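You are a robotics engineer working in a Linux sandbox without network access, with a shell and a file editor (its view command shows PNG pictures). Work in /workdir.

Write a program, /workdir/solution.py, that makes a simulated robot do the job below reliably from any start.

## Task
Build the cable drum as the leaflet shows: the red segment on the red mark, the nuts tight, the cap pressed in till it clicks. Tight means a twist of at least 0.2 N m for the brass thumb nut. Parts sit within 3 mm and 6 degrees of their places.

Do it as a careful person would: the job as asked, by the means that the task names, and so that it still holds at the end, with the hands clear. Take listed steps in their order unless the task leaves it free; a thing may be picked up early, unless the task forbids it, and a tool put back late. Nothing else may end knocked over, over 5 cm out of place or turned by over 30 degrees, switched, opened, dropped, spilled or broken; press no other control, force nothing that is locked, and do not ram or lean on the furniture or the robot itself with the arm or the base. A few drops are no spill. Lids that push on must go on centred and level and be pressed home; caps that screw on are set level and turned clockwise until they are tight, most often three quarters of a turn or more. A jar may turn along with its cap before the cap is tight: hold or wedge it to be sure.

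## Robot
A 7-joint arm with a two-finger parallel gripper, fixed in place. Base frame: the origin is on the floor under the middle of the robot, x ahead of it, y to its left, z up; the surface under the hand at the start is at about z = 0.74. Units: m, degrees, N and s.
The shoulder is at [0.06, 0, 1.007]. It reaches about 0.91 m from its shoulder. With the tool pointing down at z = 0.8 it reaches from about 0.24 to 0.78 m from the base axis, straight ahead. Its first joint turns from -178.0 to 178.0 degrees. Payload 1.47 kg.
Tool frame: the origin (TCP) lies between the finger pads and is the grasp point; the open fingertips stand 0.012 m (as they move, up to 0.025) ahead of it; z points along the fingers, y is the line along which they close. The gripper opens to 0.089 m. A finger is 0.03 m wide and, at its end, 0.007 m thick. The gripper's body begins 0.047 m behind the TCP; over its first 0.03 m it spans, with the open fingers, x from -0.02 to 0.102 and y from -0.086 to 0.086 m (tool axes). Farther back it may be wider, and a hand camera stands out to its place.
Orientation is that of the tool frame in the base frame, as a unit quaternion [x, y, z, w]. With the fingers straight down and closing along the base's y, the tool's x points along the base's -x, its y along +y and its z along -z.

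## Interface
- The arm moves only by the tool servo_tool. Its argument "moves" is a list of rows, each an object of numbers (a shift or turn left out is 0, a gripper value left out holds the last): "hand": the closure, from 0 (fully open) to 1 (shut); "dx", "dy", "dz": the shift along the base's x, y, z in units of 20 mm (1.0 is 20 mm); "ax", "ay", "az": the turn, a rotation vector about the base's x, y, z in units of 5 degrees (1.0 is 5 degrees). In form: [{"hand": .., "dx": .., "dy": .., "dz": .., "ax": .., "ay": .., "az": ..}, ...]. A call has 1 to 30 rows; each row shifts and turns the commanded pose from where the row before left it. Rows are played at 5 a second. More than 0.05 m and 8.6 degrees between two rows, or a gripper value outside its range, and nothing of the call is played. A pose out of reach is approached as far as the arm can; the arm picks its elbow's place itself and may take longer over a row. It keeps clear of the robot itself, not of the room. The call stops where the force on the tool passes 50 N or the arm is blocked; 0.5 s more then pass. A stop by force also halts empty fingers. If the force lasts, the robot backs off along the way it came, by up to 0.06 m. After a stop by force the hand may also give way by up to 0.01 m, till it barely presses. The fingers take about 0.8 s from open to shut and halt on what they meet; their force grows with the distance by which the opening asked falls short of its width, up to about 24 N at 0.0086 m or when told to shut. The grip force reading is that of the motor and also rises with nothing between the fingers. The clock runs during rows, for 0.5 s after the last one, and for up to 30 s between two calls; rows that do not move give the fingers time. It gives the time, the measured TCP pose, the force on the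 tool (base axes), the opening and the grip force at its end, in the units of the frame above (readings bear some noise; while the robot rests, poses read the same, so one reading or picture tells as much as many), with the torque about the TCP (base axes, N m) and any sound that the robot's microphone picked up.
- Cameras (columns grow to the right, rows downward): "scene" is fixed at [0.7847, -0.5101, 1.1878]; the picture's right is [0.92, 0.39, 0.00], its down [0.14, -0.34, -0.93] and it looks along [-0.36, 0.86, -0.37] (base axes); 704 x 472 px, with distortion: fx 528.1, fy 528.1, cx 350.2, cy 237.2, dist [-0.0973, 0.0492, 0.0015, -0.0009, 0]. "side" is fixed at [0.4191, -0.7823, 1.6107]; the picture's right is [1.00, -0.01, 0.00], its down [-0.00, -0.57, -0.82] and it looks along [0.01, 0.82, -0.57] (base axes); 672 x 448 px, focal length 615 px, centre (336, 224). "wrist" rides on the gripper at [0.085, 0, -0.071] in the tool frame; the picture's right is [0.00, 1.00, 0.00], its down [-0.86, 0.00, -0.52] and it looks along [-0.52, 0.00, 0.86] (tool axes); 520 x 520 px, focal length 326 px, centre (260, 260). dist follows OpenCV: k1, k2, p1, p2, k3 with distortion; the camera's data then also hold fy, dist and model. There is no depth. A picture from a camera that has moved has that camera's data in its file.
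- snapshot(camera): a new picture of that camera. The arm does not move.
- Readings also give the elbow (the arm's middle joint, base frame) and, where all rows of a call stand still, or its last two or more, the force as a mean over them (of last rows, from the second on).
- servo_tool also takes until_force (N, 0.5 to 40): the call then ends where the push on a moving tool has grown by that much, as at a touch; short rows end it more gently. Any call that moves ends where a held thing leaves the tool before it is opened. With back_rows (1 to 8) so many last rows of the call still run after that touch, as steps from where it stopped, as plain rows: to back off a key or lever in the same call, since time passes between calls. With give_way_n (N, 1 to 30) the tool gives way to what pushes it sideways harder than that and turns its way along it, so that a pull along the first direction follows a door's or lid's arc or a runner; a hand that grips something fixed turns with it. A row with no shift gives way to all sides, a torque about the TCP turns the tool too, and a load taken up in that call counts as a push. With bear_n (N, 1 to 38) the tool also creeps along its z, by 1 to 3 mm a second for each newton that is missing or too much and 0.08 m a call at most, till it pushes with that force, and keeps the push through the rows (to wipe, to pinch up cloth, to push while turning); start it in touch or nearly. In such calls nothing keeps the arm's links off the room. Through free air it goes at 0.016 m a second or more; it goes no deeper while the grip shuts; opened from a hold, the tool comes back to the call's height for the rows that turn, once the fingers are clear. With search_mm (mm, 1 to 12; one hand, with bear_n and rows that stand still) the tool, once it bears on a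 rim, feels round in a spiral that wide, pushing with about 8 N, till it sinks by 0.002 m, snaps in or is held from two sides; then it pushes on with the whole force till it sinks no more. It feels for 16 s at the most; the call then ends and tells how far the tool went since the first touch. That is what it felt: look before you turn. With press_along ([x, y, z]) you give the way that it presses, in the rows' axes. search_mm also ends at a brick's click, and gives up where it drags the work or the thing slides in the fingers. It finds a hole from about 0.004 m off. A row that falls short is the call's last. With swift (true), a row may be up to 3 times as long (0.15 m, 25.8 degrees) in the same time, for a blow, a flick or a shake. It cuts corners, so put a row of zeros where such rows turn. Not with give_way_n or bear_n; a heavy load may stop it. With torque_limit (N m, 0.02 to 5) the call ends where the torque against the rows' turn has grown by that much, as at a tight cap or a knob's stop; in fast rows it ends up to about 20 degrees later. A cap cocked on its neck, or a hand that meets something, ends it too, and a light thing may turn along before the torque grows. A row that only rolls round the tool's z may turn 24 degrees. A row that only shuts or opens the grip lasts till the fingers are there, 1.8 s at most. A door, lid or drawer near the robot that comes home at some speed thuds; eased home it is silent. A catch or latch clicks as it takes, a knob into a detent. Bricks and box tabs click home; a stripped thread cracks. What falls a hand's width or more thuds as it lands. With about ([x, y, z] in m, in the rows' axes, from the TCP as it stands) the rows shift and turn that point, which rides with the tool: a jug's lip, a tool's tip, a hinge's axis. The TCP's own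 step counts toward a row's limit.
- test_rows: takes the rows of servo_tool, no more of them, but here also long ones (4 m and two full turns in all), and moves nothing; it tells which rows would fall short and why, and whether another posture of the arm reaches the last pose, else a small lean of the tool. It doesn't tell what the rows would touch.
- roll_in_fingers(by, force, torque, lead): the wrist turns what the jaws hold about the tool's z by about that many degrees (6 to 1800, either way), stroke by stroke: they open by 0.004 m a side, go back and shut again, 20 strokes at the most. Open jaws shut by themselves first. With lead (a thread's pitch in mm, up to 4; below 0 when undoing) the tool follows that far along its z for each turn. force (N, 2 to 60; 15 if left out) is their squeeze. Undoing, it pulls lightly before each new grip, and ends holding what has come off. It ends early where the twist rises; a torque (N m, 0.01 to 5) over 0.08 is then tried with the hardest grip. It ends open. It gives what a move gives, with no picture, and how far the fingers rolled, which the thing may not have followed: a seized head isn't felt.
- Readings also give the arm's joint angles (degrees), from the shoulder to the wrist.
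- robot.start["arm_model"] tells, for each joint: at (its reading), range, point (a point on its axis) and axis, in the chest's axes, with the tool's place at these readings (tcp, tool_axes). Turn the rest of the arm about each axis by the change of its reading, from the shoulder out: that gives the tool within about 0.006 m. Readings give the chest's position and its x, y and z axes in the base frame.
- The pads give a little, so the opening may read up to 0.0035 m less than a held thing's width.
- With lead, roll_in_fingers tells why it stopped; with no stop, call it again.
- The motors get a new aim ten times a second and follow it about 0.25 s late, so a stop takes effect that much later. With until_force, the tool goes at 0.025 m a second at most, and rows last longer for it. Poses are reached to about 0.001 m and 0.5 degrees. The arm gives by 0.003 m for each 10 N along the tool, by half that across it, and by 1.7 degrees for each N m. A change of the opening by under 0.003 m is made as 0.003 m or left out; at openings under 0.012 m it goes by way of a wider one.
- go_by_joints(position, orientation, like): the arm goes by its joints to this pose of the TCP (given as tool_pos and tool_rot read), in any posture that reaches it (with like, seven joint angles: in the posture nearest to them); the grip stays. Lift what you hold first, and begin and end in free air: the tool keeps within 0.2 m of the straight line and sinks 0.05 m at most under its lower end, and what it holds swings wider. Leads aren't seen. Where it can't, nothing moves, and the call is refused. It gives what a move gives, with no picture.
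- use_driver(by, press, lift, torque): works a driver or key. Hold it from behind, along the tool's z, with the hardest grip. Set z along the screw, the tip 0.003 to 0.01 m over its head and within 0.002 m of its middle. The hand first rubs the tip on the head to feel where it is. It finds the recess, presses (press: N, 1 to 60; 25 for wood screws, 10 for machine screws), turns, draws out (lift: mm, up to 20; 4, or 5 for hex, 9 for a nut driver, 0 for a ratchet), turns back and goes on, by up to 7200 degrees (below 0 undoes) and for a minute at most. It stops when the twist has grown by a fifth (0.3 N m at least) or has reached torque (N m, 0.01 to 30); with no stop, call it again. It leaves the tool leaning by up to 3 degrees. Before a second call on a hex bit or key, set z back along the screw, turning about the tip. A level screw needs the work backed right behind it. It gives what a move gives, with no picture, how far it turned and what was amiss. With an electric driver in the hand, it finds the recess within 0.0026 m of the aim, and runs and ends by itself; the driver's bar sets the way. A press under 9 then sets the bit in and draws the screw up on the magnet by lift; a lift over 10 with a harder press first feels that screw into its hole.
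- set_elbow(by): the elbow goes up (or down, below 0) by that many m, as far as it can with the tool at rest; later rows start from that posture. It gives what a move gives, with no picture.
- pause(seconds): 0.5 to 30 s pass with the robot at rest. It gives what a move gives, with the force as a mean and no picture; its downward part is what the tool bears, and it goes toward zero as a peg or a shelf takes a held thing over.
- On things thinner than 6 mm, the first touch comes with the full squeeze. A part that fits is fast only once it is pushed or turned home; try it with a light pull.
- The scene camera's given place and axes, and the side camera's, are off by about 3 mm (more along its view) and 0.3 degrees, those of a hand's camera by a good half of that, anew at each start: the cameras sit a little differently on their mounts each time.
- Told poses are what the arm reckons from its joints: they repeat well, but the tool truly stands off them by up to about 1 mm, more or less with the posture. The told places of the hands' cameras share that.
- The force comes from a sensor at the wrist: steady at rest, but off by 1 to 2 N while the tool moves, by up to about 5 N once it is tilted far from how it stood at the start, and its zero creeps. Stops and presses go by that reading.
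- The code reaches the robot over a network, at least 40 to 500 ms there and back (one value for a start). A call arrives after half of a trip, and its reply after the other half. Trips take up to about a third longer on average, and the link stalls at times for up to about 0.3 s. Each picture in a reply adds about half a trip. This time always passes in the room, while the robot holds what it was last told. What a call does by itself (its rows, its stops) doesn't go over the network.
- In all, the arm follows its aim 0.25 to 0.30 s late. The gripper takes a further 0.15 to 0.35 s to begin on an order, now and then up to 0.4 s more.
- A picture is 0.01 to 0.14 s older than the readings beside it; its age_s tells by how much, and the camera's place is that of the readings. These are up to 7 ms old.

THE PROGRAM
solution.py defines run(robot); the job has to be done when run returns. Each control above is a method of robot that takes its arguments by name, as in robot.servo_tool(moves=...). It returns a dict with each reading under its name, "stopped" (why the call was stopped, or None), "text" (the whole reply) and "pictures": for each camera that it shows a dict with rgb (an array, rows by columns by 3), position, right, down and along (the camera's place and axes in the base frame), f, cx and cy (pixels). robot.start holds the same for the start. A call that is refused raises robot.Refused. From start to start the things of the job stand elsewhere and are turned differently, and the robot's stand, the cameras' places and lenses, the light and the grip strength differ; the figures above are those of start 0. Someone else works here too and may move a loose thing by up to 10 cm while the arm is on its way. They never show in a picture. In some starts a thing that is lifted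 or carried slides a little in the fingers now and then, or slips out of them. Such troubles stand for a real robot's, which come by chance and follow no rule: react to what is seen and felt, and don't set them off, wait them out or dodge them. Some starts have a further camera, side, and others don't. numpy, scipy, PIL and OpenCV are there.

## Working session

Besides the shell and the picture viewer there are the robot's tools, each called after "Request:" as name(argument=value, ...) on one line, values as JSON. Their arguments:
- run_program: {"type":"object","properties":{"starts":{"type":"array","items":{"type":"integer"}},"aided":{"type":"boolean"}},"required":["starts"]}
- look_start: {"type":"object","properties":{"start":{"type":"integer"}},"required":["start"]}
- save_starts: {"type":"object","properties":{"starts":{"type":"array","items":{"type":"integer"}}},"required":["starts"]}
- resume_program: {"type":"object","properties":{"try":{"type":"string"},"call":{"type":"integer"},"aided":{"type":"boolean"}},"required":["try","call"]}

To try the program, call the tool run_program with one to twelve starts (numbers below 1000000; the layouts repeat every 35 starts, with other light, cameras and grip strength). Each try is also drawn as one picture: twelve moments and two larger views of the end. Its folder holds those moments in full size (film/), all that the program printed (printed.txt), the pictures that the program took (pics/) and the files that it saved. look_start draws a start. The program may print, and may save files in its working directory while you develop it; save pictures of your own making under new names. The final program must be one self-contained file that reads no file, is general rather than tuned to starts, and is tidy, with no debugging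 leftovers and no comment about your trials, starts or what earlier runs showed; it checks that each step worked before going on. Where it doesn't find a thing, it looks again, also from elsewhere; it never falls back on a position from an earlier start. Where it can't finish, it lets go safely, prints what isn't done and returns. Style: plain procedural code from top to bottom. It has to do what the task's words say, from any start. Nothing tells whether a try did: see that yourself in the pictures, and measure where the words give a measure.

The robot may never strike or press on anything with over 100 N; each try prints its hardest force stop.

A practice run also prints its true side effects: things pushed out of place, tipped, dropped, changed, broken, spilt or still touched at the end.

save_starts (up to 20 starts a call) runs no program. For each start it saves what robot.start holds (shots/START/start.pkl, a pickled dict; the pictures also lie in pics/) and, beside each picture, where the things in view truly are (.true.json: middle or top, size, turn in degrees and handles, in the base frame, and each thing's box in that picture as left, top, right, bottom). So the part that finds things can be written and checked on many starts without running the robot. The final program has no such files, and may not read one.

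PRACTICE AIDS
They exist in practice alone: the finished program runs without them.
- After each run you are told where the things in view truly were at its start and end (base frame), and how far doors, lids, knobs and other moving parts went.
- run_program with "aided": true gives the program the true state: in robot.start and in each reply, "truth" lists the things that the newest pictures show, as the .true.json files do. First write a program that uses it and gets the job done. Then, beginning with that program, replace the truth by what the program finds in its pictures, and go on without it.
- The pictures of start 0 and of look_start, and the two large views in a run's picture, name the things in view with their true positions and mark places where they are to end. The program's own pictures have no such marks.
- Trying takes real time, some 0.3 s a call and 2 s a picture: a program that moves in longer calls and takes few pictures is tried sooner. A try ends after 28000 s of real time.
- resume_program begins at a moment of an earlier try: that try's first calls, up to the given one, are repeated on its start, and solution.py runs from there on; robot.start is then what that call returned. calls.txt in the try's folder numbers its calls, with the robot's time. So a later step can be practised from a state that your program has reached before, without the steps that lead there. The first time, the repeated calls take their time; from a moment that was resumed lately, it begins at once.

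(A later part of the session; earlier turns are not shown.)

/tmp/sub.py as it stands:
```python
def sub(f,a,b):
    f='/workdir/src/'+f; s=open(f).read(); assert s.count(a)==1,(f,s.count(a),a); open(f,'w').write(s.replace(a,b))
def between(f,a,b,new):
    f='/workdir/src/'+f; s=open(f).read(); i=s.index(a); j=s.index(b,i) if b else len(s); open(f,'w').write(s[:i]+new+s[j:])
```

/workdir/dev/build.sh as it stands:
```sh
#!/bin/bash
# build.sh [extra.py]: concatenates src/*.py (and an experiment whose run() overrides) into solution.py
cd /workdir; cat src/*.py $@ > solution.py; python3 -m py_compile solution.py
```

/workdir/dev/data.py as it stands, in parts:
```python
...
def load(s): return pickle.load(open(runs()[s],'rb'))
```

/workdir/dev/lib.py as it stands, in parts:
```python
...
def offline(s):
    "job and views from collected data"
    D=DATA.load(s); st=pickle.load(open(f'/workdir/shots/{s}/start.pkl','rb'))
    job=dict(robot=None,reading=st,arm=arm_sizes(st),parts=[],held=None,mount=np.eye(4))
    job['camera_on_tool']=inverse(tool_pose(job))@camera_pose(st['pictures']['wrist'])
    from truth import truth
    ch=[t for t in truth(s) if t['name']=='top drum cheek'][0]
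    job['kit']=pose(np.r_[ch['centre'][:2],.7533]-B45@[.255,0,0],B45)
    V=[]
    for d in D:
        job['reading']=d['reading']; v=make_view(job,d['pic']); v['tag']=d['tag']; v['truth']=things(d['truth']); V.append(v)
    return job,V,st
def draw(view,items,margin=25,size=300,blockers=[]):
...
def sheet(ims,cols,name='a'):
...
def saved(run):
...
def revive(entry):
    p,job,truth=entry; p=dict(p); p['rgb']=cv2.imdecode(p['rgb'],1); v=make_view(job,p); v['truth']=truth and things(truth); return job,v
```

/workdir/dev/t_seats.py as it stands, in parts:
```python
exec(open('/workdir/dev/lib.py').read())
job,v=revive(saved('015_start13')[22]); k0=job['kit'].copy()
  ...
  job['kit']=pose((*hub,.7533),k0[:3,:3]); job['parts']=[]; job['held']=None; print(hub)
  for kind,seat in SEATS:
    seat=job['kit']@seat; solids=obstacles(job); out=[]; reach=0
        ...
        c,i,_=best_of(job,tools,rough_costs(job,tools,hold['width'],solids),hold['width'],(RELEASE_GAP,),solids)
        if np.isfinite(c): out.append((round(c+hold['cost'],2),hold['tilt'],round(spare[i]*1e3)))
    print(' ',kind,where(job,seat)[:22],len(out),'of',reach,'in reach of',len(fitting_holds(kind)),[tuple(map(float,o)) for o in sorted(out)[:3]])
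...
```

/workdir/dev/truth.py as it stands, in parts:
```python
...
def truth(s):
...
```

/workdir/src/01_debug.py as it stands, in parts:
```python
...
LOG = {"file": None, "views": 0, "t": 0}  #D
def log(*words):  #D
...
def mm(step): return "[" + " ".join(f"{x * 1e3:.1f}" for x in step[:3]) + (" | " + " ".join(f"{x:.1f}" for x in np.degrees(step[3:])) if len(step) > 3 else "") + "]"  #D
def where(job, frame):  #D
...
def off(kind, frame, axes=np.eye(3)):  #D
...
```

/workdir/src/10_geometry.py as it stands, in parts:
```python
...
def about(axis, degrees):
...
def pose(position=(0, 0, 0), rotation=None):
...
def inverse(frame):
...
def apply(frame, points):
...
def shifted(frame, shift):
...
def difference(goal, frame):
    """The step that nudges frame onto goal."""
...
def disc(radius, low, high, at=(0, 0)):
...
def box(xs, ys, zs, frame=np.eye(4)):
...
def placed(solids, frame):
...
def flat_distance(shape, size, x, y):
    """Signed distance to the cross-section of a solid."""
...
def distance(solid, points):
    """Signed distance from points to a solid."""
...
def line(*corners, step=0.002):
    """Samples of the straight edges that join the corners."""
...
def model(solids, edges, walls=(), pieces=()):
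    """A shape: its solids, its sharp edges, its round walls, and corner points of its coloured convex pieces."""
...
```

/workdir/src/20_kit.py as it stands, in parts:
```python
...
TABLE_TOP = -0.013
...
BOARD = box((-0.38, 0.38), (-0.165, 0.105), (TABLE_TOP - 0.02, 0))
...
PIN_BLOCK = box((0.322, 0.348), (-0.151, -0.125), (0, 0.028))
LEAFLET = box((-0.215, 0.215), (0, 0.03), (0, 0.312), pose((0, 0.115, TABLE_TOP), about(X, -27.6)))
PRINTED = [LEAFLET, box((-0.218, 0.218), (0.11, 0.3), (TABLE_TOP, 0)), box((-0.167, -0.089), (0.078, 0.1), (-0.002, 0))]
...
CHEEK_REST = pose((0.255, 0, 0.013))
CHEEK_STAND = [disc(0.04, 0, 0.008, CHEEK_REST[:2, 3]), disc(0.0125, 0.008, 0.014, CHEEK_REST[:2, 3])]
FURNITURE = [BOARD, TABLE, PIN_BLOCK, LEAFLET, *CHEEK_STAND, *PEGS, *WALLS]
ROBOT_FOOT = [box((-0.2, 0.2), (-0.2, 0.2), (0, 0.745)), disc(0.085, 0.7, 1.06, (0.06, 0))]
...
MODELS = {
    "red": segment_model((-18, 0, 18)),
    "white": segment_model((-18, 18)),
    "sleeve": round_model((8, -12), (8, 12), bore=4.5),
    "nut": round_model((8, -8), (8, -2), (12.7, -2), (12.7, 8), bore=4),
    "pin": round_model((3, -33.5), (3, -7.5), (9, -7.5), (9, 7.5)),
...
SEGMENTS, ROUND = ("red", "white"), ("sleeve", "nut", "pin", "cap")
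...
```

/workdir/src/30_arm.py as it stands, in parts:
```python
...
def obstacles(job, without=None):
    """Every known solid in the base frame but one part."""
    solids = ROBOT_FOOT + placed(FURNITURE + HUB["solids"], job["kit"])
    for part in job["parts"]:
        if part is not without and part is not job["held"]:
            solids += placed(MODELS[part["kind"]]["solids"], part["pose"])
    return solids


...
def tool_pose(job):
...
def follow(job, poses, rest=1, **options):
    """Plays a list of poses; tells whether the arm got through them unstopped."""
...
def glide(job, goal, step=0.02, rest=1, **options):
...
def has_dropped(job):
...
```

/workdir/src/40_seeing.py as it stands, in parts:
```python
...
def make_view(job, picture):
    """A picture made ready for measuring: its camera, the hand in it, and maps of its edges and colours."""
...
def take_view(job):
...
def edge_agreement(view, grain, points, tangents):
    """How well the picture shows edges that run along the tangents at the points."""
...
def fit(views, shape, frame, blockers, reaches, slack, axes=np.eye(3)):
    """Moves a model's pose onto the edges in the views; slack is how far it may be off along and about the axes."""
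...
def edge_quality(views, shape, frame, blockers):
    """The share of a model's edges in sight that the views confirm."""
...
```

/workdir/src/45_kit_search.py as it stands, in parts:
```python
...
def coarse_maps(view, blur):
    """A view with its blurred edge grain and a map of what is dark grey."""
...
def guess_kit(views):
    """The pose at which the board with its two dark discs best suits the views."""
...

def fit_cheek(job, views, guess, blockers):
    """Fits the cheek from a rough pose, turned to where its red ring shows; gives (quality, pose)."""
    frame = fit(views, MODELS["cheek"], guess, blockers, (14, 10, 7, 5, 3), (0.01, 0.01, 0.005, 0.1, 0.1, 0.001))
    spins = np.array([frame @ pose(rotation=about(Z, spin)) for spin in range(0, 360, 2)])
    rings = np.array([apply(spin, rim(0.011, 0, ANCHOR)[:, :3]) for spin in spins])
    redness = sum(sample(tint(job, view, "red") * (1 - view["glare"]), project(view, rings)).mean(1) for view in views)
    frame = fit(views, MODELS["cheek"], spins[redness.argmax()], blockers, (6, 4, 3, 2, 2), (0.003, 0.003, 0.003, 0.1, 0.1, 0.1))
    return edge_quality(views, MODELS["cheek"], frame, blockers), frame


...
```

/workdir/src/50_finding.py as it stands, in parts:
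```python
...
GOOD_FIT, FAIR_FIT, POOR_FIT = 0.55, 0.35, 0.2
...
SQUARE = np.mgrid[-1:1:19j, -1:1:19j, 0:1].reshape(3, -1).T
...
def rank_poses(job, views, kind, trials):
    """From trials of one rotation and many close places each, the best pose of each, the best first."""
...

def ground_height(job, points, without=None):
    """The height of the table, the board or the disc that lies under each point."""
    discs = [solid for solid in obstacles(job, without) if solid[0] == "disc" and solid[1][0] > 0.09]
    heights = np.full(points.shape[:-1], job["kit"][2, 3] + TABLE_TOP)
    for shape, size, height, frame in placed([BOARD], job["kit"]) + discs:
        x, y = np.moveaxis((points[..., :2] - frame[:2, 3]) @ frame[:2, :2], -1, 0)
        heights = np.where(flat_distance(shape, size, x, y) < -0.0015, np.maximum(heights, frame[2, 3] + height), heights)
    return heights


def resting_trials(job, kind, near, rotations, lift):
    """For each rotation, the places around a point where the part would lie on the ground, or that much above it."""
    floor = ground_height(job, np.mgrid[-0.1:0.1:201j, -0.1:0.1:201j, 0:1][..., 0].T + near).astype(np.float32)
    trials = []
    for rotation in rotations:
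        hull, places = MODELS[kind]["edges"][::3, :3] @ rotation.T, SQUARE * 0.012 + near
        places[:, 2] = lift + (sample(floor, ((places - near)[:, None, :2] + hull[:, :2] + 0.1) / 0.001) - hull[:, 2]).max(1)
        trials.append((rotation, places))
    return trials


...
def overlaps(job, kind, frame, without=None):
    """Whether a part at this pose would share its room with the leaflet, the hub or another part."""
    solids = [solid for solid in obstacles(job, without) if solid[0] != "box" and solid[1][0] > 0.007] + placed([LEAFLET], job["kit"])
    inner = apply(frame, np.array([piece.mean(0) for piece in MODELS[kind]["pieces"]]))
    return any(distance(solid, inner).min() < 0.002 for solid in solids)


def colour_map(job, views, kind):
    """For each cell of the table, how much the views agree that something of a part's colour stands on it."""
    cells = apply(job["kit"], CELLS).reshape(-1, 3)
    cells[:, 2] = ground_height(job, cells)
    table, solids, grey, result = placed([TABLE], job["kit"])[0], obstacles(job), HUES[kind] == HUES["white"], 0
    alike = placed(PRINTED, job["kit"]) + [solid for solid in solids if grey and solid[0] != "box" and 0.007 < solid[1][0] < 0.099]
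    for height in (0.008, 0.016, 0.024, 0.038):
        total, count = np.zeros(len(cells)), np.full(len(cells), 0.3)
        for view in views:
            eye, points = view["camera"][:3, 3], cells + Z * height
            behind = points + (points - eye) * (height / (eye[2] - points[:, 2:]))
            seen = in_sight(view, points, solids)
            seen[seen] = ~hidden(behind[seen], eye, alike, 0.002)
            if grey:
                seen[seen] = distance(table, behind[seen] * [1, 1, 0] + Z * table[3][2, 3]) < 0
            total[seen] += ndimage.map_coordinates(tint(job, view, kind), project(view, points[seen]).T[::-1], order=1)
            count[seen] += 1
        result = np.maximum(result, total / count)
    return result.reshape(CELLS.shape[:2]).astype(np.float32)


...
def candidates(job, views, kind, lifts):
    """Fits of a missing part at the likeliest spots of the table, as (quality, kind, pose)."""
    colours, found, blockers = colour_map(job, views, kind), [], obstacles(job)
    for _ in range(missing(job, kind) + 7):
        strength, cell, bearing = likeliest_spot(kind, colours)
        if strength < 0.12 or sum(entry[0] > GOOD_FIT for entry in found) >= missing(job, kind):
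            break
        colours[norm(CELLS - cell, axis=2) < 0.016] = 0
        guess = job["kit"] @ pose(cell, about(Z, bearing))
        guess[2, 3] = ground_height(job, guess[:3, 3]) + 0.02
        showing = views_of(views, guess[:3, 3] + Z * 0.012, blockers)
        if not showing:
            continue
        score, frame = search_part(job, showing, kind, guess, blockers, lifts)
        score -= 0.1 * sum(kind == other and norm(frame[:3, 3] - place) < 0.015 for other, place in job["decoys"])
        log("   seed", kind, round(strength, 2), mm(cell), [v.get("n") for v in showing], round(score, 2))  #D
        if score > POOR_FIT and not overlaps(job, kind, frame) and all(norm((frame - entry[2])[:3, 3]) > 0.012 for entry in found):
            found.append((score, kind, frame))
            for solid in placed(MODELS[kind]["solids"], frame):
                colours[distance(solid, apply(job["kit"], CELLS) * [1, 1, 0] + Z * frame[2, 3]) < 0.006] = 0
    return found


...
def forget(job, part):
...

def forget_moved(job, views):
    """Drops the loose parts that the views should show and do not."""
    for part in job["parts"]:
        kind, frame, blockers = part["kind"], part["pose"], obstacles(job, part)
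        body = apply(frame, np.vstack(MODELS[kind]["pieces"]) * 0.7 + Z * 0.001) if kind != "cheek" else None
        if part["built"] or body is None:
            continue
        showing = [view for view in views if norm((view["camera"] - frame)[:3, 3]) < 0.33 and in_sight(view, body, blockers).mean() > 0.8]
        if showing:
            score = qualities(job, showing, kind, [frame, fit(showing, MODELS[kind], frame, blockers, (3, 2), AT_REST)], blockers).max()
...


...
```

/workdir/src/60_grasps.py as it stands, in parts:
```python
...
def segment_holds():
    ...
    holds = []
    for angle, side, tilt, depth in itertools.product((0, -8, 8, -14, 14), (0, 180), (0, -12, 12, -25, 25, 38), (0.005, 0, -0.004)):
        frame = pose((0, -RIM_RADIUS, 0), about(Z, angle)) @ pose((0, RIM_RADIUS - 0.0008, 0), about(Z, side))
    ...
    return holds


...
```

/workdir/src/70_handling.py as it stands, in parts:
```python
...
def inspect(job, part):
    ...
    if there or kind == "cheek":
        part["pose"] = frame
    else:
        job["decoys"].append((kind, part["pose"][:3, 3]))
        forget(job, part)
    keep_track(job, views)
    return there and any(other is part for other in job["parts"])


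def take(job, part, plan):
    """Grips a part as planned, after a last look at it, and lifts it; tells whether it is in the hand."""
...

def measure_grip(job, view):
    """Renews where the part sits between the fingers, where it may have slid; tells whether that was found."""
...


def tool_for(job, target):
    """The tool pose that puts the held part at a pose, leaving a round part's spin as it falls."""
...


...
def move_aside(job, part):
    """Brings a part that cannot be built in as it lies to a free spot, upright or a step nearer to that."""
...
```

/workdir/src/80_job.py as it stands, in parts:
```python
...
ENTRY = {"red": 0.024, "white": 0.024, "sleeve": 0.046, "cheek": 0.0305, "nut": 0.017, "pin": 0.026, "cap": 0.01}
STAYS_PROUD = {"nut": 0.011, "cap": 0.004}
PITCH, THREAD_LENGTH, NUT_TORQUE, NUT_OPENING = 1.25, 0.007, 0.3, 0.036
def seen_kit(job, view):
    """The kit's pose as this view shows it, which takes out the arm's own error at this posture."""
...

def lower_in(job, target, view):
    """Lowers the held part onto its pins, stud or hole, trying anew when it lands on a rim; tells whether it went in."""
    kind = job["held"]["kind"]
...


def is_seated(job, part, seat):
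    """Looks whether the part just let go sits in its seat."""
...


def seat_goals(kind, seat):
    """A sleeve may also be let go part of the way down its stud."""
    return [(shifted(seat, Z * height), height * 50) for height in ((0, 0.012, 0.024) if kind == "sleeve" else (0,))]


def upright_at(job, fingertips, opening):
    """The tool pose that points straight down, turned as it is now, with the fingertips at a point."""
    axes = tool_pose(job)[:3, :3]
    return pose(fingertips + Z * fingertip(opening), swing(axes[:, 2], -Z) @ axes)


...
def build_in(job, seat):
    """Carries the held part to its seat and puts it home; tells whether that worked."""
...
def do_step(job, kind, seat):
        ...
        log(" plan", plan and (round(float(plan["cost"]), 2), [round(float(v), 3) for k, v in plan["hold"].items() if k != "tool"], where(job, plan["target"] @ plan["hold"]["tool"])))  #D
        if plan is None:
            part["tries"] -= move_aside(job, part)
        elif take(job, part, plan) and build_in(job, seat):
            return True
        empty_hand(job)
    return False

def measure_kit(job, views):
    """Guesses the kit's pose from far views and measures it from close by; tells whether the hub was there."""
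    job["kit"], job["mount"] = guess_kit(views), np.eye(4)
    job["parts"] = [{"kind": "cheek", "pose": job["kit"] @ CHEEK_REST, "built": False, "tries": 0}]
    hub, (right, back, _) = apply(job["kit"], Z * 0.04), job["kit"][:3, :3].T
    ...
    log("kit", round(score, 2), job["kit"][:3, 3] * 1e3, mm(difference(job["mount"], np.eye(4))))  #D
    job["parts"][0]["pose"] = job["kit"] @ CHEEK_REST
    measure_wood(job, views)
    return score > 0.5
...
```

```bash
cd /workdir && python3 - <<'E'
exec(open('/workdir/dev/sub.py').read())
between('20_kit.py','LEAFLET = box','WALLS = ','''LABEL = box((-0.167, -0.089), (0.078, 0.1), (-0.002, 0))
LEAFLET_PLACE, LEAFLET_SLOPE = pose((0, 0.115, TABLE_TOP)), pose(rotation=about(X, -27))
LEAFLET = model([box((-0.218, 0.218), (0, 0.03), (0, 0.305), LEAFLET_SLOPE), box((-0.224, 0.224), (0, 0.2), (0, 0.004))],
                [line(*apply(LEAFLET_SLOPE, [(-0.21, 0, 0), (-0.21, 0, 0.297), (0.21, 0, 0.297), (0.21, 0, 0), (-0.21, 0, 0)]), step=0.01)])
''')
sub('20_kit.py','PIN_BLOCK, LEAFLET, *CHEEK','PIN_BLOCK, *CHEEK')
sub('20_kit.py','disc(0.0125, 0.008, 0.014,','disc(0.0125, 0.008, 0.012,')
sub('30_arm.py','''job["kit"])
    for part in job["parts"]:
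        if part is not without''','''job["kit"]) + placed(LEAFLET["solids"], job["leaflet"])
    for part in job["parts"]:
        if part is not without''')
sub('50_finding.py','''> 0.007] + placed([LEAFLET], job["kit"])
    inner = apply(frame, np.array([piece.mean(0) for piece in MODELS[kind]["pieces"]]))
    return any(distance(solid, inner).min() < 0.002 for solid in solids)''','''> 0.007]
    inner = apply(frame, np.array([piece.mean(0) for piece in MODELS[kind]["pieces"]]))
    across, back, _ = apply(inverse(job["leaflet"]), inner).T
    return ((abs(across) < 0.21) & (back > 0.005)).any() or any(distance(solid, inner).min() < 0.002 for solid in solids)''')
sub('50_finding.py','''    alike = placed(PRINTED, job["kit"]) + [''','''    alike = placed([LABEL], job["kit"]) + placed(LEAFLET["solids"], job["leaflet"])
    alike += [''')
sub('45_kit_search.py','''def fit_cheek(''','''def find_leaflet(job, views):
    """Where along the back of the board the leaflet stands."""
    middle, edges = job["kit"] @ LEAFLET_PLACE, LEAFLET["edges"]
    frames = np.array([middle @ pose(shift) for shift in np.mgrid[-0.12:0.12:0.003, -0.005:0.016:0.005, 0:1].reshape(3, -1).T])
    points, tangents = frames[:, None, :3, 3] + edges[:, :3] @ middle[:3, :3].T, edges[:, 3:] @ middle[:3, :3].T
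    scores = sum(edge_agreement(view, coarse_maps(view, 1.5)[1], points, tangents).mean(1) for view in views)
    return fit(views, LEAFLET, frames[scores.argmax()], [], (4, 3, 2), (0.003, 0.002, 0.0001, 1e-4, 1e-4, 0.01))


def fit_cheek(''')
sub('80_job.py','''def measure_kit(job, views):''','''def measure_kit(job, far_views):''')
sub('80_job.py','''guess_kit(views), np.eye(4)
''','''guess_kit(far_views), np.eye(4)
    job["leaflet"] = job["kit"] @ LEAFLET_PLACE
''')
sub('80_job.py','''    job["parts"][0]["pose"] = job["kit"] @ CHEEK_REST
''','''    job["parts"][0]["pose"], job["leaflet"] = job["kit"] @ CHEEK_REST, find_leaflet(job, far_views + views)
    log("leaflet", where(job, job["leaflet"]))  #D
''')
s=open('/workdir/dev/lib.py').read()
s=s.replace("p,job,truth=entry;","p,job,truth=entry; job.setdefault('leaflet',job['kit']@LEAFLET_PLACE); job.setdefault('rounds',0); job.setdefault('clicked',False); LOG['truth']=truth;")
s=s.replace("    V=[]\n    for d in D:","    V=[]; job['leaflet']=job['kit']@LEAFLET_PLACE\n    for d in D:")
open('/workdir/dev/lib.py','w').write(s)
E
cat > /tmp/t.py <<'E'
exec(open('/workdir/dev/lib.py').read())
ims=[]
for s,run in ((0,'015_start0'),(3,'015_start3'),(13,'015_start13'),(6,'009_start6')):
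    S=saved(run); job,_=revive(S[6]); V=[]
    for e in S[:4]: e[1]['mount']=job['mount']; V.append(revive(e)[1])
    st=pickle.load(open(f'/workdir/shots/{s}/start.pkl','rb')); j0=dict(reading=st,mount=np.eye(4))
    F=[make_view(j0,p) for k,p in st['pictures'].items()]
    f=find_leaflet(job,F+V); print(s,where(job,f),where(job,find_leaflet(job,F)))
    v=revive(S[5])[1]; ims.append(draw(v,[(LEAFLET,f)],60,380))
sheet(ims,4)
E
python3 /tmp/t.py
```

```text
0 [-3.9 115.1 -13.0] tilt 0 yaw 0 [-5.6 118.4 -13.0] tilt 0 yaw -0
3 [-13.7 119.9 -13.0] tilt 0 yaw 1 [-12.7 116.7 -13.0] tilt 0 yaw 0
13 [-37.6 124.7 -13.0] tilt 0 yaw -0 [-40.9 130.1 -13.0] tilt 0 yaw -0
6 [1.2 115.2 -13.0] tilt 0 yaw 0 [1.1 114.8 -13.0] tilt 0 yaw 0
```

```bash
cd /workdir && python3 - <<'E'
exec(open('/workdir/dev/sub.py').read())
between('50_finding.py','def ground_height','def resting_trials','''def ground_height(job, points):
    """The height of the table, the board, the pin's block or the disc that lies under each point."""
    discs = [solid for solid in obstacles(job) if solid[0] == "disc" and solid[1][0] > 0.039 and solid[2] < 0.02]
    heights = np.full(points.shape[:-1], job["kit"][2, 3] + TABLE_TOP)
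    for shape, size, height, frame in placed([BOARD, PIN_BLOCK], job["kit"]) + discs:
        x, y = np.moveaxis((points[..., :2] - frame[:2, 3]) @ frame[:2, :2], -1, 0)
        inside = (flat_distance(shape, size, x, y) < -0.0015) & ((size != PIN_BLOCK[1]) | (np.hypot(x, y) > 0.005))
        heights = np.where(inside, np.maximum(heights, frame[2, 3] + height), heights)
    return heights


''')
sub('50_finding.py','''        score -= 0.1 * sum(kind == other and norm(frame[:3, 3] - place) < 0.015''','''        score -= 0.1 * sum(kind == other and norm(frame[:3, 3] - place) < 0.02''')
sub('50_finding.py','''def forget_moved(''','''def doubt(job, part):
    """Takes a find for mistaken, so that the next search prefers another spot."""
    job["decoys"].append((part["kind"], part["pose"][:3, 3]))
    forget(job, part)


def forget_moved(''')
sub('70_handling.py','''        part["pose"] = frame
    else:
        job["decoys"].append((kind, part["pose"][:3, 3]))
        forget(job, part)
''','''        part["pose"], part["sure"] = frame, kind == "cheek" or score > GOOD_FIT
    else:
        doubt(job, part)
''')
between('70_handling.py','def measure_grip','def tool_for','''def measure_grip(job, view, slid=False):
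    """Renews where the part sits between the fingers, where it may have slid; tells whether that was found."""
    kind, blockers, tool = job["held"]["kind"], obstacles(job), view["tool"]
    shape, expected, axes = MODELS[kind], view["tool"] @ job["grip"], view["tool"][:3, :3]
    frame = fit([view], shape, expected, blockers, (5, 3, 2, 2), (0.001, 0.001, 0.0002, 0.005, 0.01, 0.005), axes)
    score = edge_quality([view], shape, frame, blockers)
    log("  grip", view["n"], round(score, 2), mm(difference(inverse(tool) @ frame, job["grip"])), off(kind, expected, axes))  #D
    slid = slid or norm((frame - expected)[:3, 3]) > 0.0015
    if slid or score < 0.6:
        best, places = 0 if slid else score + 0.05, expected[:3, 3] + SQUARE[:, [0, 2, 1]] @ axes.T * 0.01
        ranked = rank_poses(job, [view], kind, [(about(axes[:, 1], angle) @ expected[:3, :3], places) for angle in range(-28, 29, 4)])
        straight = rank_poses(job, [view], kind, [(expected[:3, :3], places)])
        for other in [expected] + straight + ranked[:4]:
            other = fit([view], shape, other, blockers, (8, 5, 3, 2, 2, 2), (0.004, 0.001, 0.004, 0.01, 0.02, 0.02), axes)
            slide, other_score = difference(other, expected), edge_quality([view], shape, other, blockers)
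            merit = other_score - 10 * norm(slide[:3]) - 0.35 * norm(slide[3:])
            if merit > best:
                best, score, frame, slid = merit, other_score, other, True
        if slid: log("  slid", view["n"], round(score, 2), mm(difference(inverse(tool) @ frame, job["grip"])), off(kind, frame, axes))  #D
    if score > 0.25:
        job["grip"] = inverse(tool) @ frame
    return score > 0.25


''')
between('80_job.py','def lower_in','def is_seated','''def lower_in(job, seat, target, view):
    """Lowers the held part onto its pins, stud or hole, trying anew when it lands on a rim; tells whether it went in."""
    allowed = max(0.003, STAYS_PROUD.get(job["held"]["kind"], 0) - (target - seat)[2, 3])
    for attempt in range(7):
        goal = tool_for(job, seen_kit(job, view) @ inverse(job["kit"]) @ target)
        top = tool_pose(job)[2, 3] - goal[2, 3]
        glide(job, shifted(goal, Z * top), 0.004, 0)
        follow(job, [shifted(goal, Z * height) for height in np.linspace(top, -0.002, int(top / 0.0025) + 3)], 1, until_force=7)
        log("  lowered", mm(difference(tool_pose(job), goal)), job["reading"]["wrist_force"])  #D
        if has_dropped(job):
            break
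        if tool_pose(job)[2, 3] - goal[2, 3] < allowed:
            return True
        glide(job, shifted(goal, Z * top), 0.006)
        view = take_view(job)
        if has_dropped(job) or not measure_grip(job, view, slid=attempt == 3):
            break
    return False


''')
sub('80_job.py','STAYS_PROUD = {"nut": 0.011, "cap": 0.004}','STAYS_PROUD = {"sleeve": 0.028, "nut": 0.011, "pin": 0.008, "cap": 0.004}')
sub('80_job.py','lower_in(job, target, view):\n        return False','lower_in(job, seat, target, view):\n        return False')
between('80_job.py','def seat_goals','def upright_at','''def seat_goals(kind, seat):
    """The seat, and places part of the way down from which a sleeve, or a segment held leaning, drops home."""
    if kind in SEGMENTS:
        pivot = pose((0, -0.004, -0.012))
        return [(seat, 0)] + [(seat @ shifted(pivot, Z * 0.007) @ pose(rotation=about(X, lean)) @ inverse(pivot), 1 + lean / 3) for lean in (0, 2, 4, 6)]
    return [(shifted(seat, Z * height), height * 50) for height in ((0, 0.012, 0.024) if kind == "sleeve" else (0,))]


''')
sub('80_job.py','''        if plan is None:
            part["tries"] -= move_aside(job, part)
        elif take(job, part, plan) and build_in(job, seat):
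            return True
''','''        if plan and take(job, part, plan) and build_in(job, seat):
            return True
        if not plan and move_aside(job, part):
            part["tries"] -= 0.7
        elif not plan and not job["held"] and not part["sure"]:
            doubt(job, part)
''')
sub('60_grasps.py','itertools.product((0, -8, 8, -14, 14), (0, 180), (0, -12, 12, -25, 25, 38), (0.005, 0, -0.004))','itertools.product((0, -7, 7, -14, 14), (0, 180), (0, -7, 7, -15, 15, -25, 25, 38), (0.005, 0, -0.004))')
E
sed -i 's/tools=seat@symmetries(kind)@hold\[.tool.\]/G=seat_goals(kind,seat); tools=np.concatenate([g@symmetries(kind) for g,_ in G])@hold["tool"]; gc=np.repeat([c for _,c in G],len(tools)\/\/len(G))/; s/rough_costs(job,tools,hold\[.width.\],solids)/rough_costs(job,tools,hold["width"],solids)+gc/; s/round(spare\[i\]\*1e3))/round(spare[i]*1e3),gc[i])/; s/in SEATS:/in SEATS[:3]:/' dev/t_seats.py; python3 dev/t_seats.py; python3 - <<'E'
import sys; sys.path.insert(0,'/workdir/dev')
from truth import truth
print(sorted({tuple([t for t in truth(s) if t['name']=='top drum cheek'][0]['centre'][:2]) for s in range(35)}))
E
```

```text
(0.613, 0.351)
  red [-0.0 -83.0 47.0] tilt 203 of 240 in reach of 240 [(0.0, 0.0, 146.0, 0.0), (0.2, 0.0, 146.0, 0.0), (0.24, -7.0, 137.0, 0.0)]
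  white [0.0 83.0 47.0] tilt 0 94 of 159 in reach of 240 [(4.66, -7.0, 20.0, 3.0), (4.66, 7.0, 20.0, 3.0), (4.76, -15.0, 25.0, 2.333333333333333)]
  white [71.9 41.5 47.0] tilt  100 of 153 in reach of 240 [(0.41, 7.0, 31.0, 0.0), (0.93, 7.0, 31.0, 0.0), (1.13, 15.0, 42.0, 0.0)]
[(0.581, 0.171), (0.617, 0.136), (0.617, 0.206), (0.652, 0.1), (0.652, 0.171), (0.652, 0.242), (0.687, 0.065), (0.687, 0.136), (0.687, 0.206), (0.723, 0.03), (0.723, 0.171), (0.723, 0.242), (0.758, 0.065), (0.758, 0.136), (0.758, 0.206), (0.793, 0.171)]
```

```bash
cd /workdir && sed -i 's|1 + lean / 3) for lean|1 + lean ** 2 / 12) for lean|' src/80_job.py && sed -i 's/in SEATS\[:3\]:/in SEATS[:11]:/; s/^    print(. .,kind/    if not out or min(out)[0]>1: print(" ",kind/' dev/t_seats.py && python3 dev/t_seats.py .578,.386 .543,.422 .401,.351 && dev/build.sh
```

```text
(0.613, 0.351)
  white [0.0 83.0 47.0] tilt 0 94 of 159 in reach of 240 [(4.76, -15.0, 16.0, 1.3333333333333333), (4.76, 15.0, 16.0, 1.3333333333333333), (5.08, -15.0, 25.0, 2.333333333333333)]
  nut [-27.0 46.8 72.0] tilt 4 of 4 in reach of 4 [(1.3, 0.0, 23.0, 0.0), (1.3, 0.0, 23.0, 0.0), (1.48, 0.0, 23.0, 0.0)]
(0.578, 0.386)
  white [-0.0 83.0 47.0] tilt  141 of 188 in reach of 240 [(4.41, -7.0, 17.0, 2.333333333333333), (4.41, 7.0, 17.0, 2.333333333333333), (4.44, -15.0, 28.0, 2.333333333333333)]
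(0.543, 0.422)
  white [-0.0 83.0 47.0] tilt  162 of 207 in reach of 240 [(4.09, 0.0, 18.0, 2.333333333333333), (4.09, 0.0, 18.0, 2.333333333333333), (4.2, -7.0, 19.0, 2.333333333333333)]
(0.401, 0.351)
```

Request:
run_program(starts=[3,13,18], aided=true)

```text
start 3: the program ran to its end; ended at 1749 s after 561 calls; force stops 0; side effects: none; picture: runs/016_start3/film.png
truly, at the start (base frame, m): red rim segment middle [0.284, 0.433, 0.765], turned -43.0 degrees; white rim segment middle [0.198, 0.548, 0.765], turned 138.0 degrees; white rim segment middle [0.341, 0.489, 0.765], turned -47.0 degrees; white rim segment middle [0.234, 0.617, 0.765], turned -180.0 degrees; white rim segment middle [0.227, 0.376, 0.765], turned -44.0 degrees; white rim segment middle [0.111, 0.511, 0.765], turned 14.0 degrees; top drum cheek middle [0.617, 0.136, 0.771], turned -45.0 degrees; spacer sleeve middle [0.135, 0.346, 0.748], turned -42.0 degrees; spacer sleeve middle [0.305, 0.252, 0.766], turned -45.0 degrees; spacer sleeve middle [0.303, 0.185, 0.748], turned 133.0 degrees; anchor pin middle [0.577, -0.039, 0.775], turned -83.0 degrees; brass thumb nut middle [0.385, 0.172, 0.761], turned -45.0 degrees; brass thumb nut middle [0.446, 0.12, 0.761], turned -49.0 degrees; brass thumb nut middle [0.47, 0.088, 0.761], turned -45.0 degrees; shaft cap middle [0.538, 0.012, 0.763], turned 161.0 degrees; drum hub middle [0.436, 0.316, 0.798], turned -45.0 degrees
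truly, at the end (base frame, m): red rim segment middle [0.381, 0.261, 0.799], turned -46.0 degrees; white rim segment middle [0.361, 0.337, 0.799], turned -105.0 degrees; white rim segment middle [0.512, 0.295, 0.799], turned 75.0 degrees; white rim segment middle [0.417, 0.392, 0.799], turned -165.0 degrees; white rim segment middle [0.456, 0.24, 0.799], turned 15.0 degrees; white rim segment middle [0.492, 0.371, 0.799], turned 135.0 degrees; top drum cheek middle [0.436, 0.315, 0.822], turned -46.0 degrees; spacer sleeve middle [0.474, 0.277, 0.8], turned 30.0 degrees; spacer sleeve middle [0.451, 0.368, 0.8], turned -45.0 degrees; spacer sleeve middle [0.384, 0.302, 0.8], turned -166.0 degrees; anchor pin middle [0.503, 0.17, 0.774], turned 129.0 degrees; brass thumb nut middle [0.384, 0.302, 0.824], turned -70.0 degrees; brass thumb nut middle [0.474, 0.277, 0.824], turned -60.0 degrees; brass thumb nut middle [0.451, 0.368, 0.824], turned -26.0 degrees; shaft cap middle [0.538, 0.012, 0.763], turned 161.0 degrees; drum hub middle [0.436, 0.315, 0.798], turned -45.0 degrees
Not done, still to be built in: anchor pin, shaft cap.

start 13: the program ran to its end; ended at 681 s after 301 calls; force stops 0; side effects: drum sleeve0 on the floor; picture: runs/016_start13/film.png
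truly, at the start (base frame, m): red rim segment middle [0.461, 0.468, 0.765], turned -43.0 degrees; white rim segment middle [0.362, 0.598, 0.765], turned -33.0 degrees; white rim segment middle [0.518, 0.524, 0.765], turned -47.0 degrees; white rim segment middle [0.481, 0.647, 0.763], turned -133.0 degrees; white rim segment middle [0.404, 0.411, 0.765], turned -44.0 degrees; white rim segment middle [0.264, 0.557, 0.763], turned -29.0 degrees; top drum cheek middle [0.793, 0.171, 0.771], turned -45.0 degrees; spacer sleeve middle [0.243, 0.466, 0.748], turned -51.0 degrees; spacer sleeve middle [0.357, 0.341, 0.748], turned -45.0 degrees; spacer sleeve middle [0.468, 0.518, 0.766], turned 62.0 degrees; anchor pin middle [0.752, 0.017, 0.776], turned -45.0 degrees; brass thumb nut middle [0.561, 0.208, 0.761], turned -45.0 degrees; brass thumb nut middle [0.593, 0.171, 0.761], turned 80.0 degrees; brass thumb nut middle [0.646, 0.123, 0.761], turned -45.0 degrees; shaft cap middle [0.698, 0.068, 0.763], turned -45.0 degrees; drum parts board middle [0.592, 0.33, 0.76], turned -45.0 degrees
truly, at the end (base frame, m): red rim segment middle [0.558, 0.296, 0.799], turned -45.0 degrees; white rim segment middle [0.669, 0.407, 0.799], turned 135.0 degrees; white rim segment middle [0.689, 0.331, 0.799], turned 75.0 degrees; white rim segment middle [0.538, 0.372, 0.799], turned -105.0 degrees; white rim segment middle [0.633, 0.276, 0.799], turned 15.0 degrees; white rim segment middle [0.593, 0.427, 0.799], turned -165.0 degrees; top drum cheek middle [0.793, 0.171, 0.771], turned -45.0 degrees; spacer sleeve middle [0.573, 0.718, 0.012], turned 29.0 degrees; spacer sleeve middle [0.652, 0.313, 0.8], turned -135.0 degrees; spacer sleeve middle [0.628, 0.404, 0.8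], turned 91.0 degrees; anchor pin middle [0.752, 0.017, 0.776], turned -45.0 degrees; brass thumb nut middle [0.561, 0.208, 0.761], turned -45.0 degrees; brass thumb nut middle [0.593, 0.171, 0.761], turned 80.0 degrees; brass thumb nut middle [0.646, 0.123, 0.761], turned -45.0 degrees; shaft cap middle [0.698, 0.068, 0.763], turned -45.0 degrees; drum leaflet middle [0.739, 0.534, 0.873], turned -45.0 degrees
Not done, still to be built in: spacer sleeve, spacer sleeve, top drum cheek, brass thumb nut, brass thumb nut, brass thumb nut, anchor pin, shaft cap.

start 18: the program ran to its end; ended at 434 s after 219 calls; force stops 0; side effects: none; picture: runs/016_start18/film.png
truly, at the start (base frame, m): red rim segment middle [0.355, 0.503, 0.765], turned -43.0 degrees; white rim segment middle [0.229, 0.664, 0.763], turned -39.0 degrees; white rim segment middle [0.411, 0.56, 0.765], turned -47.0 degrees; white rim segment middle [0.381, 0.708, 0.755], turned 143.0 degrees; white rim segment middle [0.298, 0.447, 0.765], turned -44.0 degrees; white rim segment middle [0.198, 0.6, 0.765], turned 133.0 degrees; top drum cheek middle [0.687, 0.206, 0.771], turned -45.0 degrees; spacer sleeve middle [0.243, 0.439, 0.766], turned 12.0 degrees; spacer sleeve middle [0.2, 0.48, 0.766], turned -168.0 degrees; spacer sleeve middle [0.315, 0.308, 0.748], turned -43.0 degrees; anchor pin middle [0.646, 0.052, 0.776], turned -45.0 degrees; brass thumb nut middle [0.424, 0.223, 0.752], turned -35.0 degrees; brass thumb nut middle [0.277, 0.39, 0.761], turned 176.0 degrees; brass thumb nut middle [0.382, 0.304, 0.761], turned 20.0 degrees; shaft cap middle [0.566, 0.142, 0.763], turned -34.0 degrees; drum hub middle [0.507, 0.387, 0.798], turned -45.0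 degrees
truly, at the end (base frame, m): red rim segment middle [0.452, 0.331, 0.799], turned -45.0 degrees; white rim segment middle [0.487, 0.463, 0.799], turned -165.0 degrees; white rim segment middle [0.562, 0.442, 0.799], turned 135.0 degrees; white rim segment middle [0.381, 0.708, 0.755], turned 143.0 degrees; white rim segment middle [0.583, 0.366, 0.799], turned 75.0 degrees; white rim segment middle [0.527, 0.311, 0.799], turned 15.0 degrees; top drum cheek middle [0.687, 0.206, 0.771], turned -45.0 degrees; spacer sleeve middle [0.243, 0.439, 0.766], turned 12.0 degrees; spacer sleeve middle [0.2, 0.48, 0.766], turned -168.0 degrees; spacer sleeve middle [0.315, 0.308, 0.748], turned -43.0 degrees; anchor pin middle [0.646, 0.052, 0.776], turned -45.0 degrees; brass thumb nut middle [0.424, 0.223, 0.752], turned -35.0 degrees; brass thumb nut middle [0.277, 0.39, 0.761], turned 176.0 degrees; brass thumb nut middle [0.382, 0.304, 0.761], turned 20.0 degrees; shaft cap middle [0.566, 0.142, 0.763], turned -34.0 degrees; drum leaflet middle [0.655, 0.534, 0.873], turned -45.0 degrees
Not done, still to be built in: white rim segment, spacer sleeve, spacer sleeve, spacer sleeve, top drum cheek, brass thumb nut, brass thumb nut, brass thumb nut, anchor pin, shaft cap.
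```

```bash
cd /workdir && N=24 python3 dev/r.py 016 | cut -c1-170
```

```text
== 3 Not done, still to be built in: anchor pin, shaft cap. t 1744
 59 found pin 0.61 [351.9 -152.4 35.5] tilt 0 yaw 45 TRUTH [-0.8 1.7 -0.2] tilt 6 vs 0
 59 found sleeve 0.52 [-106.3 89.2 11.2] tilt 74 yaw -177 TRUTH [-119.9 -202.2 2.1] tilt 0 vs 74
 59 found sleeve 0.52 [-164.4 84.8 11.6] tilt 74 yaw 180 TRUTH [-75.8 -240.2 1.7] tilt 0 vs 74
3:white 197 lowered [0.0 -0.2 -0.3 | 0.1 0.1 0.1] [0.4, -0.2, 2.7]
4:white 229 slid 35 0.75 [-0.0 -0.1 -2.1 | -0.1 0.1 -0.4] 
5:white 248 inspect white [37, 38] 0.02 [-329.7 13.1 20.3] tilt 90 yaw -1 moved [12.1 6.5 7.9] TRUTH [-57.2 -76.4 -3.3] tilt 0 vs 90
5:white 248 found white 0.85 [-315.3 -76.6 12.3] tilt 0 yaw -3 
5:white 261 inspect white [39, 40] 0.81 [-190.5 -110.0 12.3] tilt 0 yaw -179 moved [-0.2 -0.1 -0.1] 
7:sleeve 358 lowered [-0.6 0.1 -2.6 | -0.2 0.4 -0.1] [0.4, 1.2, 0.3]
8:sleeve 368 inspect sleeve [55, 56] 0.35 [-106.9 91.0 10.3] tilt 86 yaw 89 moved [0.9 1.7 -1.0] TRUTH [25.2 -87.9 37.0] tilt 0 vs 86
8:sleeve 368 gone sleeve 0.01 [-164.4 84.8 11.6] tilt 74 yaw 180 [55, 56]
8:sleeve 368 found sleeve 0.56 [-233.9 -191.3 -5.1] tilt 90 yaw -176 
8:sleeve 389 last look 57 0.14 [0.1 0.4 -0.0 | 0.0 -0.0 -0.1] TRUTH [25.2 -87.9 37.0] tilt 0 vs 94
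8:sleeve 399 inspect sleeve [58, 59] 0.45 [-234.8 -192.2 -5.1] tilt 90 yaw -177 moved [-1.3 -0.0 0.0] 
9:sleeve 440 inspect sleeve [63, 64] 0.34 [-107.2 91.7 10.3] tilt 86 yaw 90 moved [0.3 0.6 0.0] TRUTH [24.9 -88.6 37.0] tilt 0 vs 86
9:sleeve 532 found sleeve 0.42 [-159.0 86.1 8.0] tilt 90 yaw 90 TRUTH [65.5 -121.3 39.3] tilt 0 vs 90
9:sleeve 567 inspect sleeve [87, 88] 0.34 [-158.3 91.4 8.7] tilt 94 yaw 91 moved [4.3 3.3 0.7] TRUTH [61.3 -124.6 38.6] tilt 0 vs 94
9:sleeve 620 found sleeve 0.53 [-1.8 -187.3 -5.0] tilt 90 yaw 176 
9:sleeve 634 inspect sleeve [100, 101] 0.54 [-2.2 -187.4 -5.0] tilt 90 yaw 179 moved [-0.4 0.1 0.1] 
9:sleeve 634 plan None
9:sleeve 634 aside plan None
9:sleeve 634 aside plan ( (1.33), {'width': 0.016, 'tilt': -90, 'aside': 0, 'cost':  (0.0)}, '[-192.0 -35.0 8.0] tilt 90 yaw 5')
9:sleeve 676 inspect sleeve [104, 105] 0.68 [-188.7 -35.4 8.1] tilt 90 yaw -15 moved [1.3 -2.7 -0.5] 
10:cheek 713 gone pin 0.0 [351.9 -152.4 35.5] tilt 0 yaw 45 [109]
... 44 more
== 13 Not done, still to be built in: spacer sleeve, spacer sleeve, top drum cheek, brass thumb  t 669
2:white 162 grip 24 0.09 [-0.2 0.0 -0.0 | -0.0 0.1 -0.0] TRUTH [2.5 0.0 2.6] tilt 0 vs 2
2:white 162 slid 24 0.65 [2.0 0.5 2.0 | 0.4 0.2 0.9] 
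5:white 265 plan None
5:white 265 aside plan ( (3.22), {'width': 0.0236, 'tilt': 38, 'aside': 0, 'cost': 1.7666666666666666}, '[-324.0 1.0 12.0] tilt 0 yaw 165')
5:white 282 slid 39 0.23 [1.6 0.7 -1.5 | -0.2 0.1 1.5] TRUTH [-2.7 -1.3 3.2] tilt 2 vs 1
5:white 284 slid 40 0.24 [1.5 0.6 -1.2 | -0.3 0.2 1.6] TRUTH [-2.6 -1.1 2.7] tilt 2 vs 1
5:white 290 slid 41 0.29 [-0.0 1.7 0.2 | -0.1 -0.0 1.2] TRUTH [-0.9 -2.2 1.1] tilt 39 vs 41
5:white 306 inspect white [42, 43] 0.77 [-189.0 -110.9 13.9] tilt 1 yaw -179 moved [0.4 0.1 -0.1] 
5:white 306 gone white 0.21 [-323.1 -70.2 24.8] tilt 40 yaw 165 [43]
5:white 306 found white 0.7 [-326.8 -76.2 12.2] tilt 0 yaw 159 
5:white 326 slid 45 0.75 [0.2 0.6 0.7 | 0.2 0.1 1.2] 
8:sleeve 453 call 204 F [-0.3, 0.2, -0.4] {'stopped': 'row 4: the held thing left the tool'}
8:sleeve 453 travel failed True [422.3 -161.8 -11.9 | 47.1 96.0 -96.4] [46.2, 1.1, 25.6, 136.7, -24.3, 27.7, 53.9] [ 8. 43. 0. 91. 82. 70. 48.]
8:sleeve 453 carry failed False
8:sleeve 453 DROPPED [-343.3 -201.2 128.2] tilt 160 yaw 83
8:sleeve 454 call 205 F [0.0, 0.5, -0.4] {'heard': 'thud, thud, thud, thud'}
8:sleeve 566 found sleeve 0.36 [-166.7 87.7 8.0] tilt 90 yaw -0 TRUTH [69.5 -127.6 39.4] tilt 0 vs 90
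8:sleeve 602 inspect sleeve [84, 85] 0.52 [-173.0 -189.3 -5.1] tilt 90 yaw 180 moved [-0.7 0.2 -0.1] 
8:sleeve 638 lowered [0.1 0.6 -2.1 | -0.3 -0.1 -0.1] [-1.9, 1.0, 0.0]
8:sleeve 661 inspect sleeve [90, 91] 0.46 [-159.3 91.1 8.2] tilt 87 yaw -90 moved [7.6 -2.9 0.1] TRUTH [61.9 -124.7 39.3] tilt 0 vs 87
8:sleeve 661 plan None
8:sleeve 661 aside plan ( (6.55), {'width': 0.016, 'tilt': -70, 'aside': 0, 'cost':  (1.3199999999999998)}, '[-324.0 -143.0 15.0] tilt 0 yaw -135')
8:sleeve 669 last look 92 0.13 [1.1 1.0 0.0 | 0.0 0.0 0.1] TRUTH [61.9 -124.7 39.3] tilt 0 vs 87
== 18 Not done, still to be built in: white rim segment, spacer sleeve, spacer sleeve, spacer sl t 431
 57 found sleeve 0.53 [-164.2 84.7 11.6] tilt 74 yaw 180 TRUTH [-207.6 -123.5 1.9] tilt 0 vs 74
1:red 91 gone sleeve -0.01 [-164.2 84.7 11.6] tilt 74 yaw 180 [17]
1:red 91 found sleeve 0.6 [-236.1 64.1 9.5] tilt 87 yaw 156 TRUTH [-142.2 -159.7 4.0] tilt 0 vs 87
5:white 277 grip 39 0.49 [-0.5 0.5 0.0 | 0.0 0.2 0.1] TRUTH [-2.7 -0.0 2.1] tilt 0 vs 0
5:white 277 slid 39 0.71 [-2.2 0.1 1.8 | -0.0 0.2 1.3] 
6:white 294 inspect white [41, 42] 0.56 [-314.2 138.8 10.6] tilt 94 yaw 8 moved [2.5 -1.2 12.0] TRUTH [-1.6 0.6 -3.5] tilt 90 vs 94
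6:white 294 plan None
6:white 294 aside plan None
6:white 294 aside plan None
6:white 302 inspect white [43, 44] 0.58 [-314.1 138.7 10.2] tilt 93 yaw 8 moved [-0.0 -0.1 -0.4] TRUTH [-0.8 0.1 -3.3] tilt 90 vs 93
6:white 302 gone sleeve 0.0 [-236.1 64.1 9.5] tilt 87 yaw 156 [43]
6:white 347 found sleeve 0.54 [-166.4 84.1 11.5] tilt 73 yaw 178 TRUTH [-205.7 -124.6 2.0] tilt 0 vs 73
6:white 347 plan None
6:white 347 aside plan None
6:white 347 aside plan None
6:white 368 inspect white [56, 57] 0.58 [-314.0 138.5 9.6] tilt 91 yaw 8 moved [-0.1 -0.2 -0.6] TRUTH [-0.6 0.6 -2.7] tilt 90 vs 91
6:white 368 plan None
6:white 368 aside plan None
6:white 368 aside plan None
6:white 375 inspect white [58, 59] 0.57 [-314.2 138.4 9.1] tilt 90 yaw 8 moved [-0.2 0.1 -0.5] 
6:white 375 plan None
6:white 375 aside plan None
6:white 375 aside plan None
6:white 382 inspect white [60, 61] 0.58 [-314.3 138.5 8.6] tilt 90 yaw 8 moved [0.1 0.2 -0.5] 
... 31 more
```

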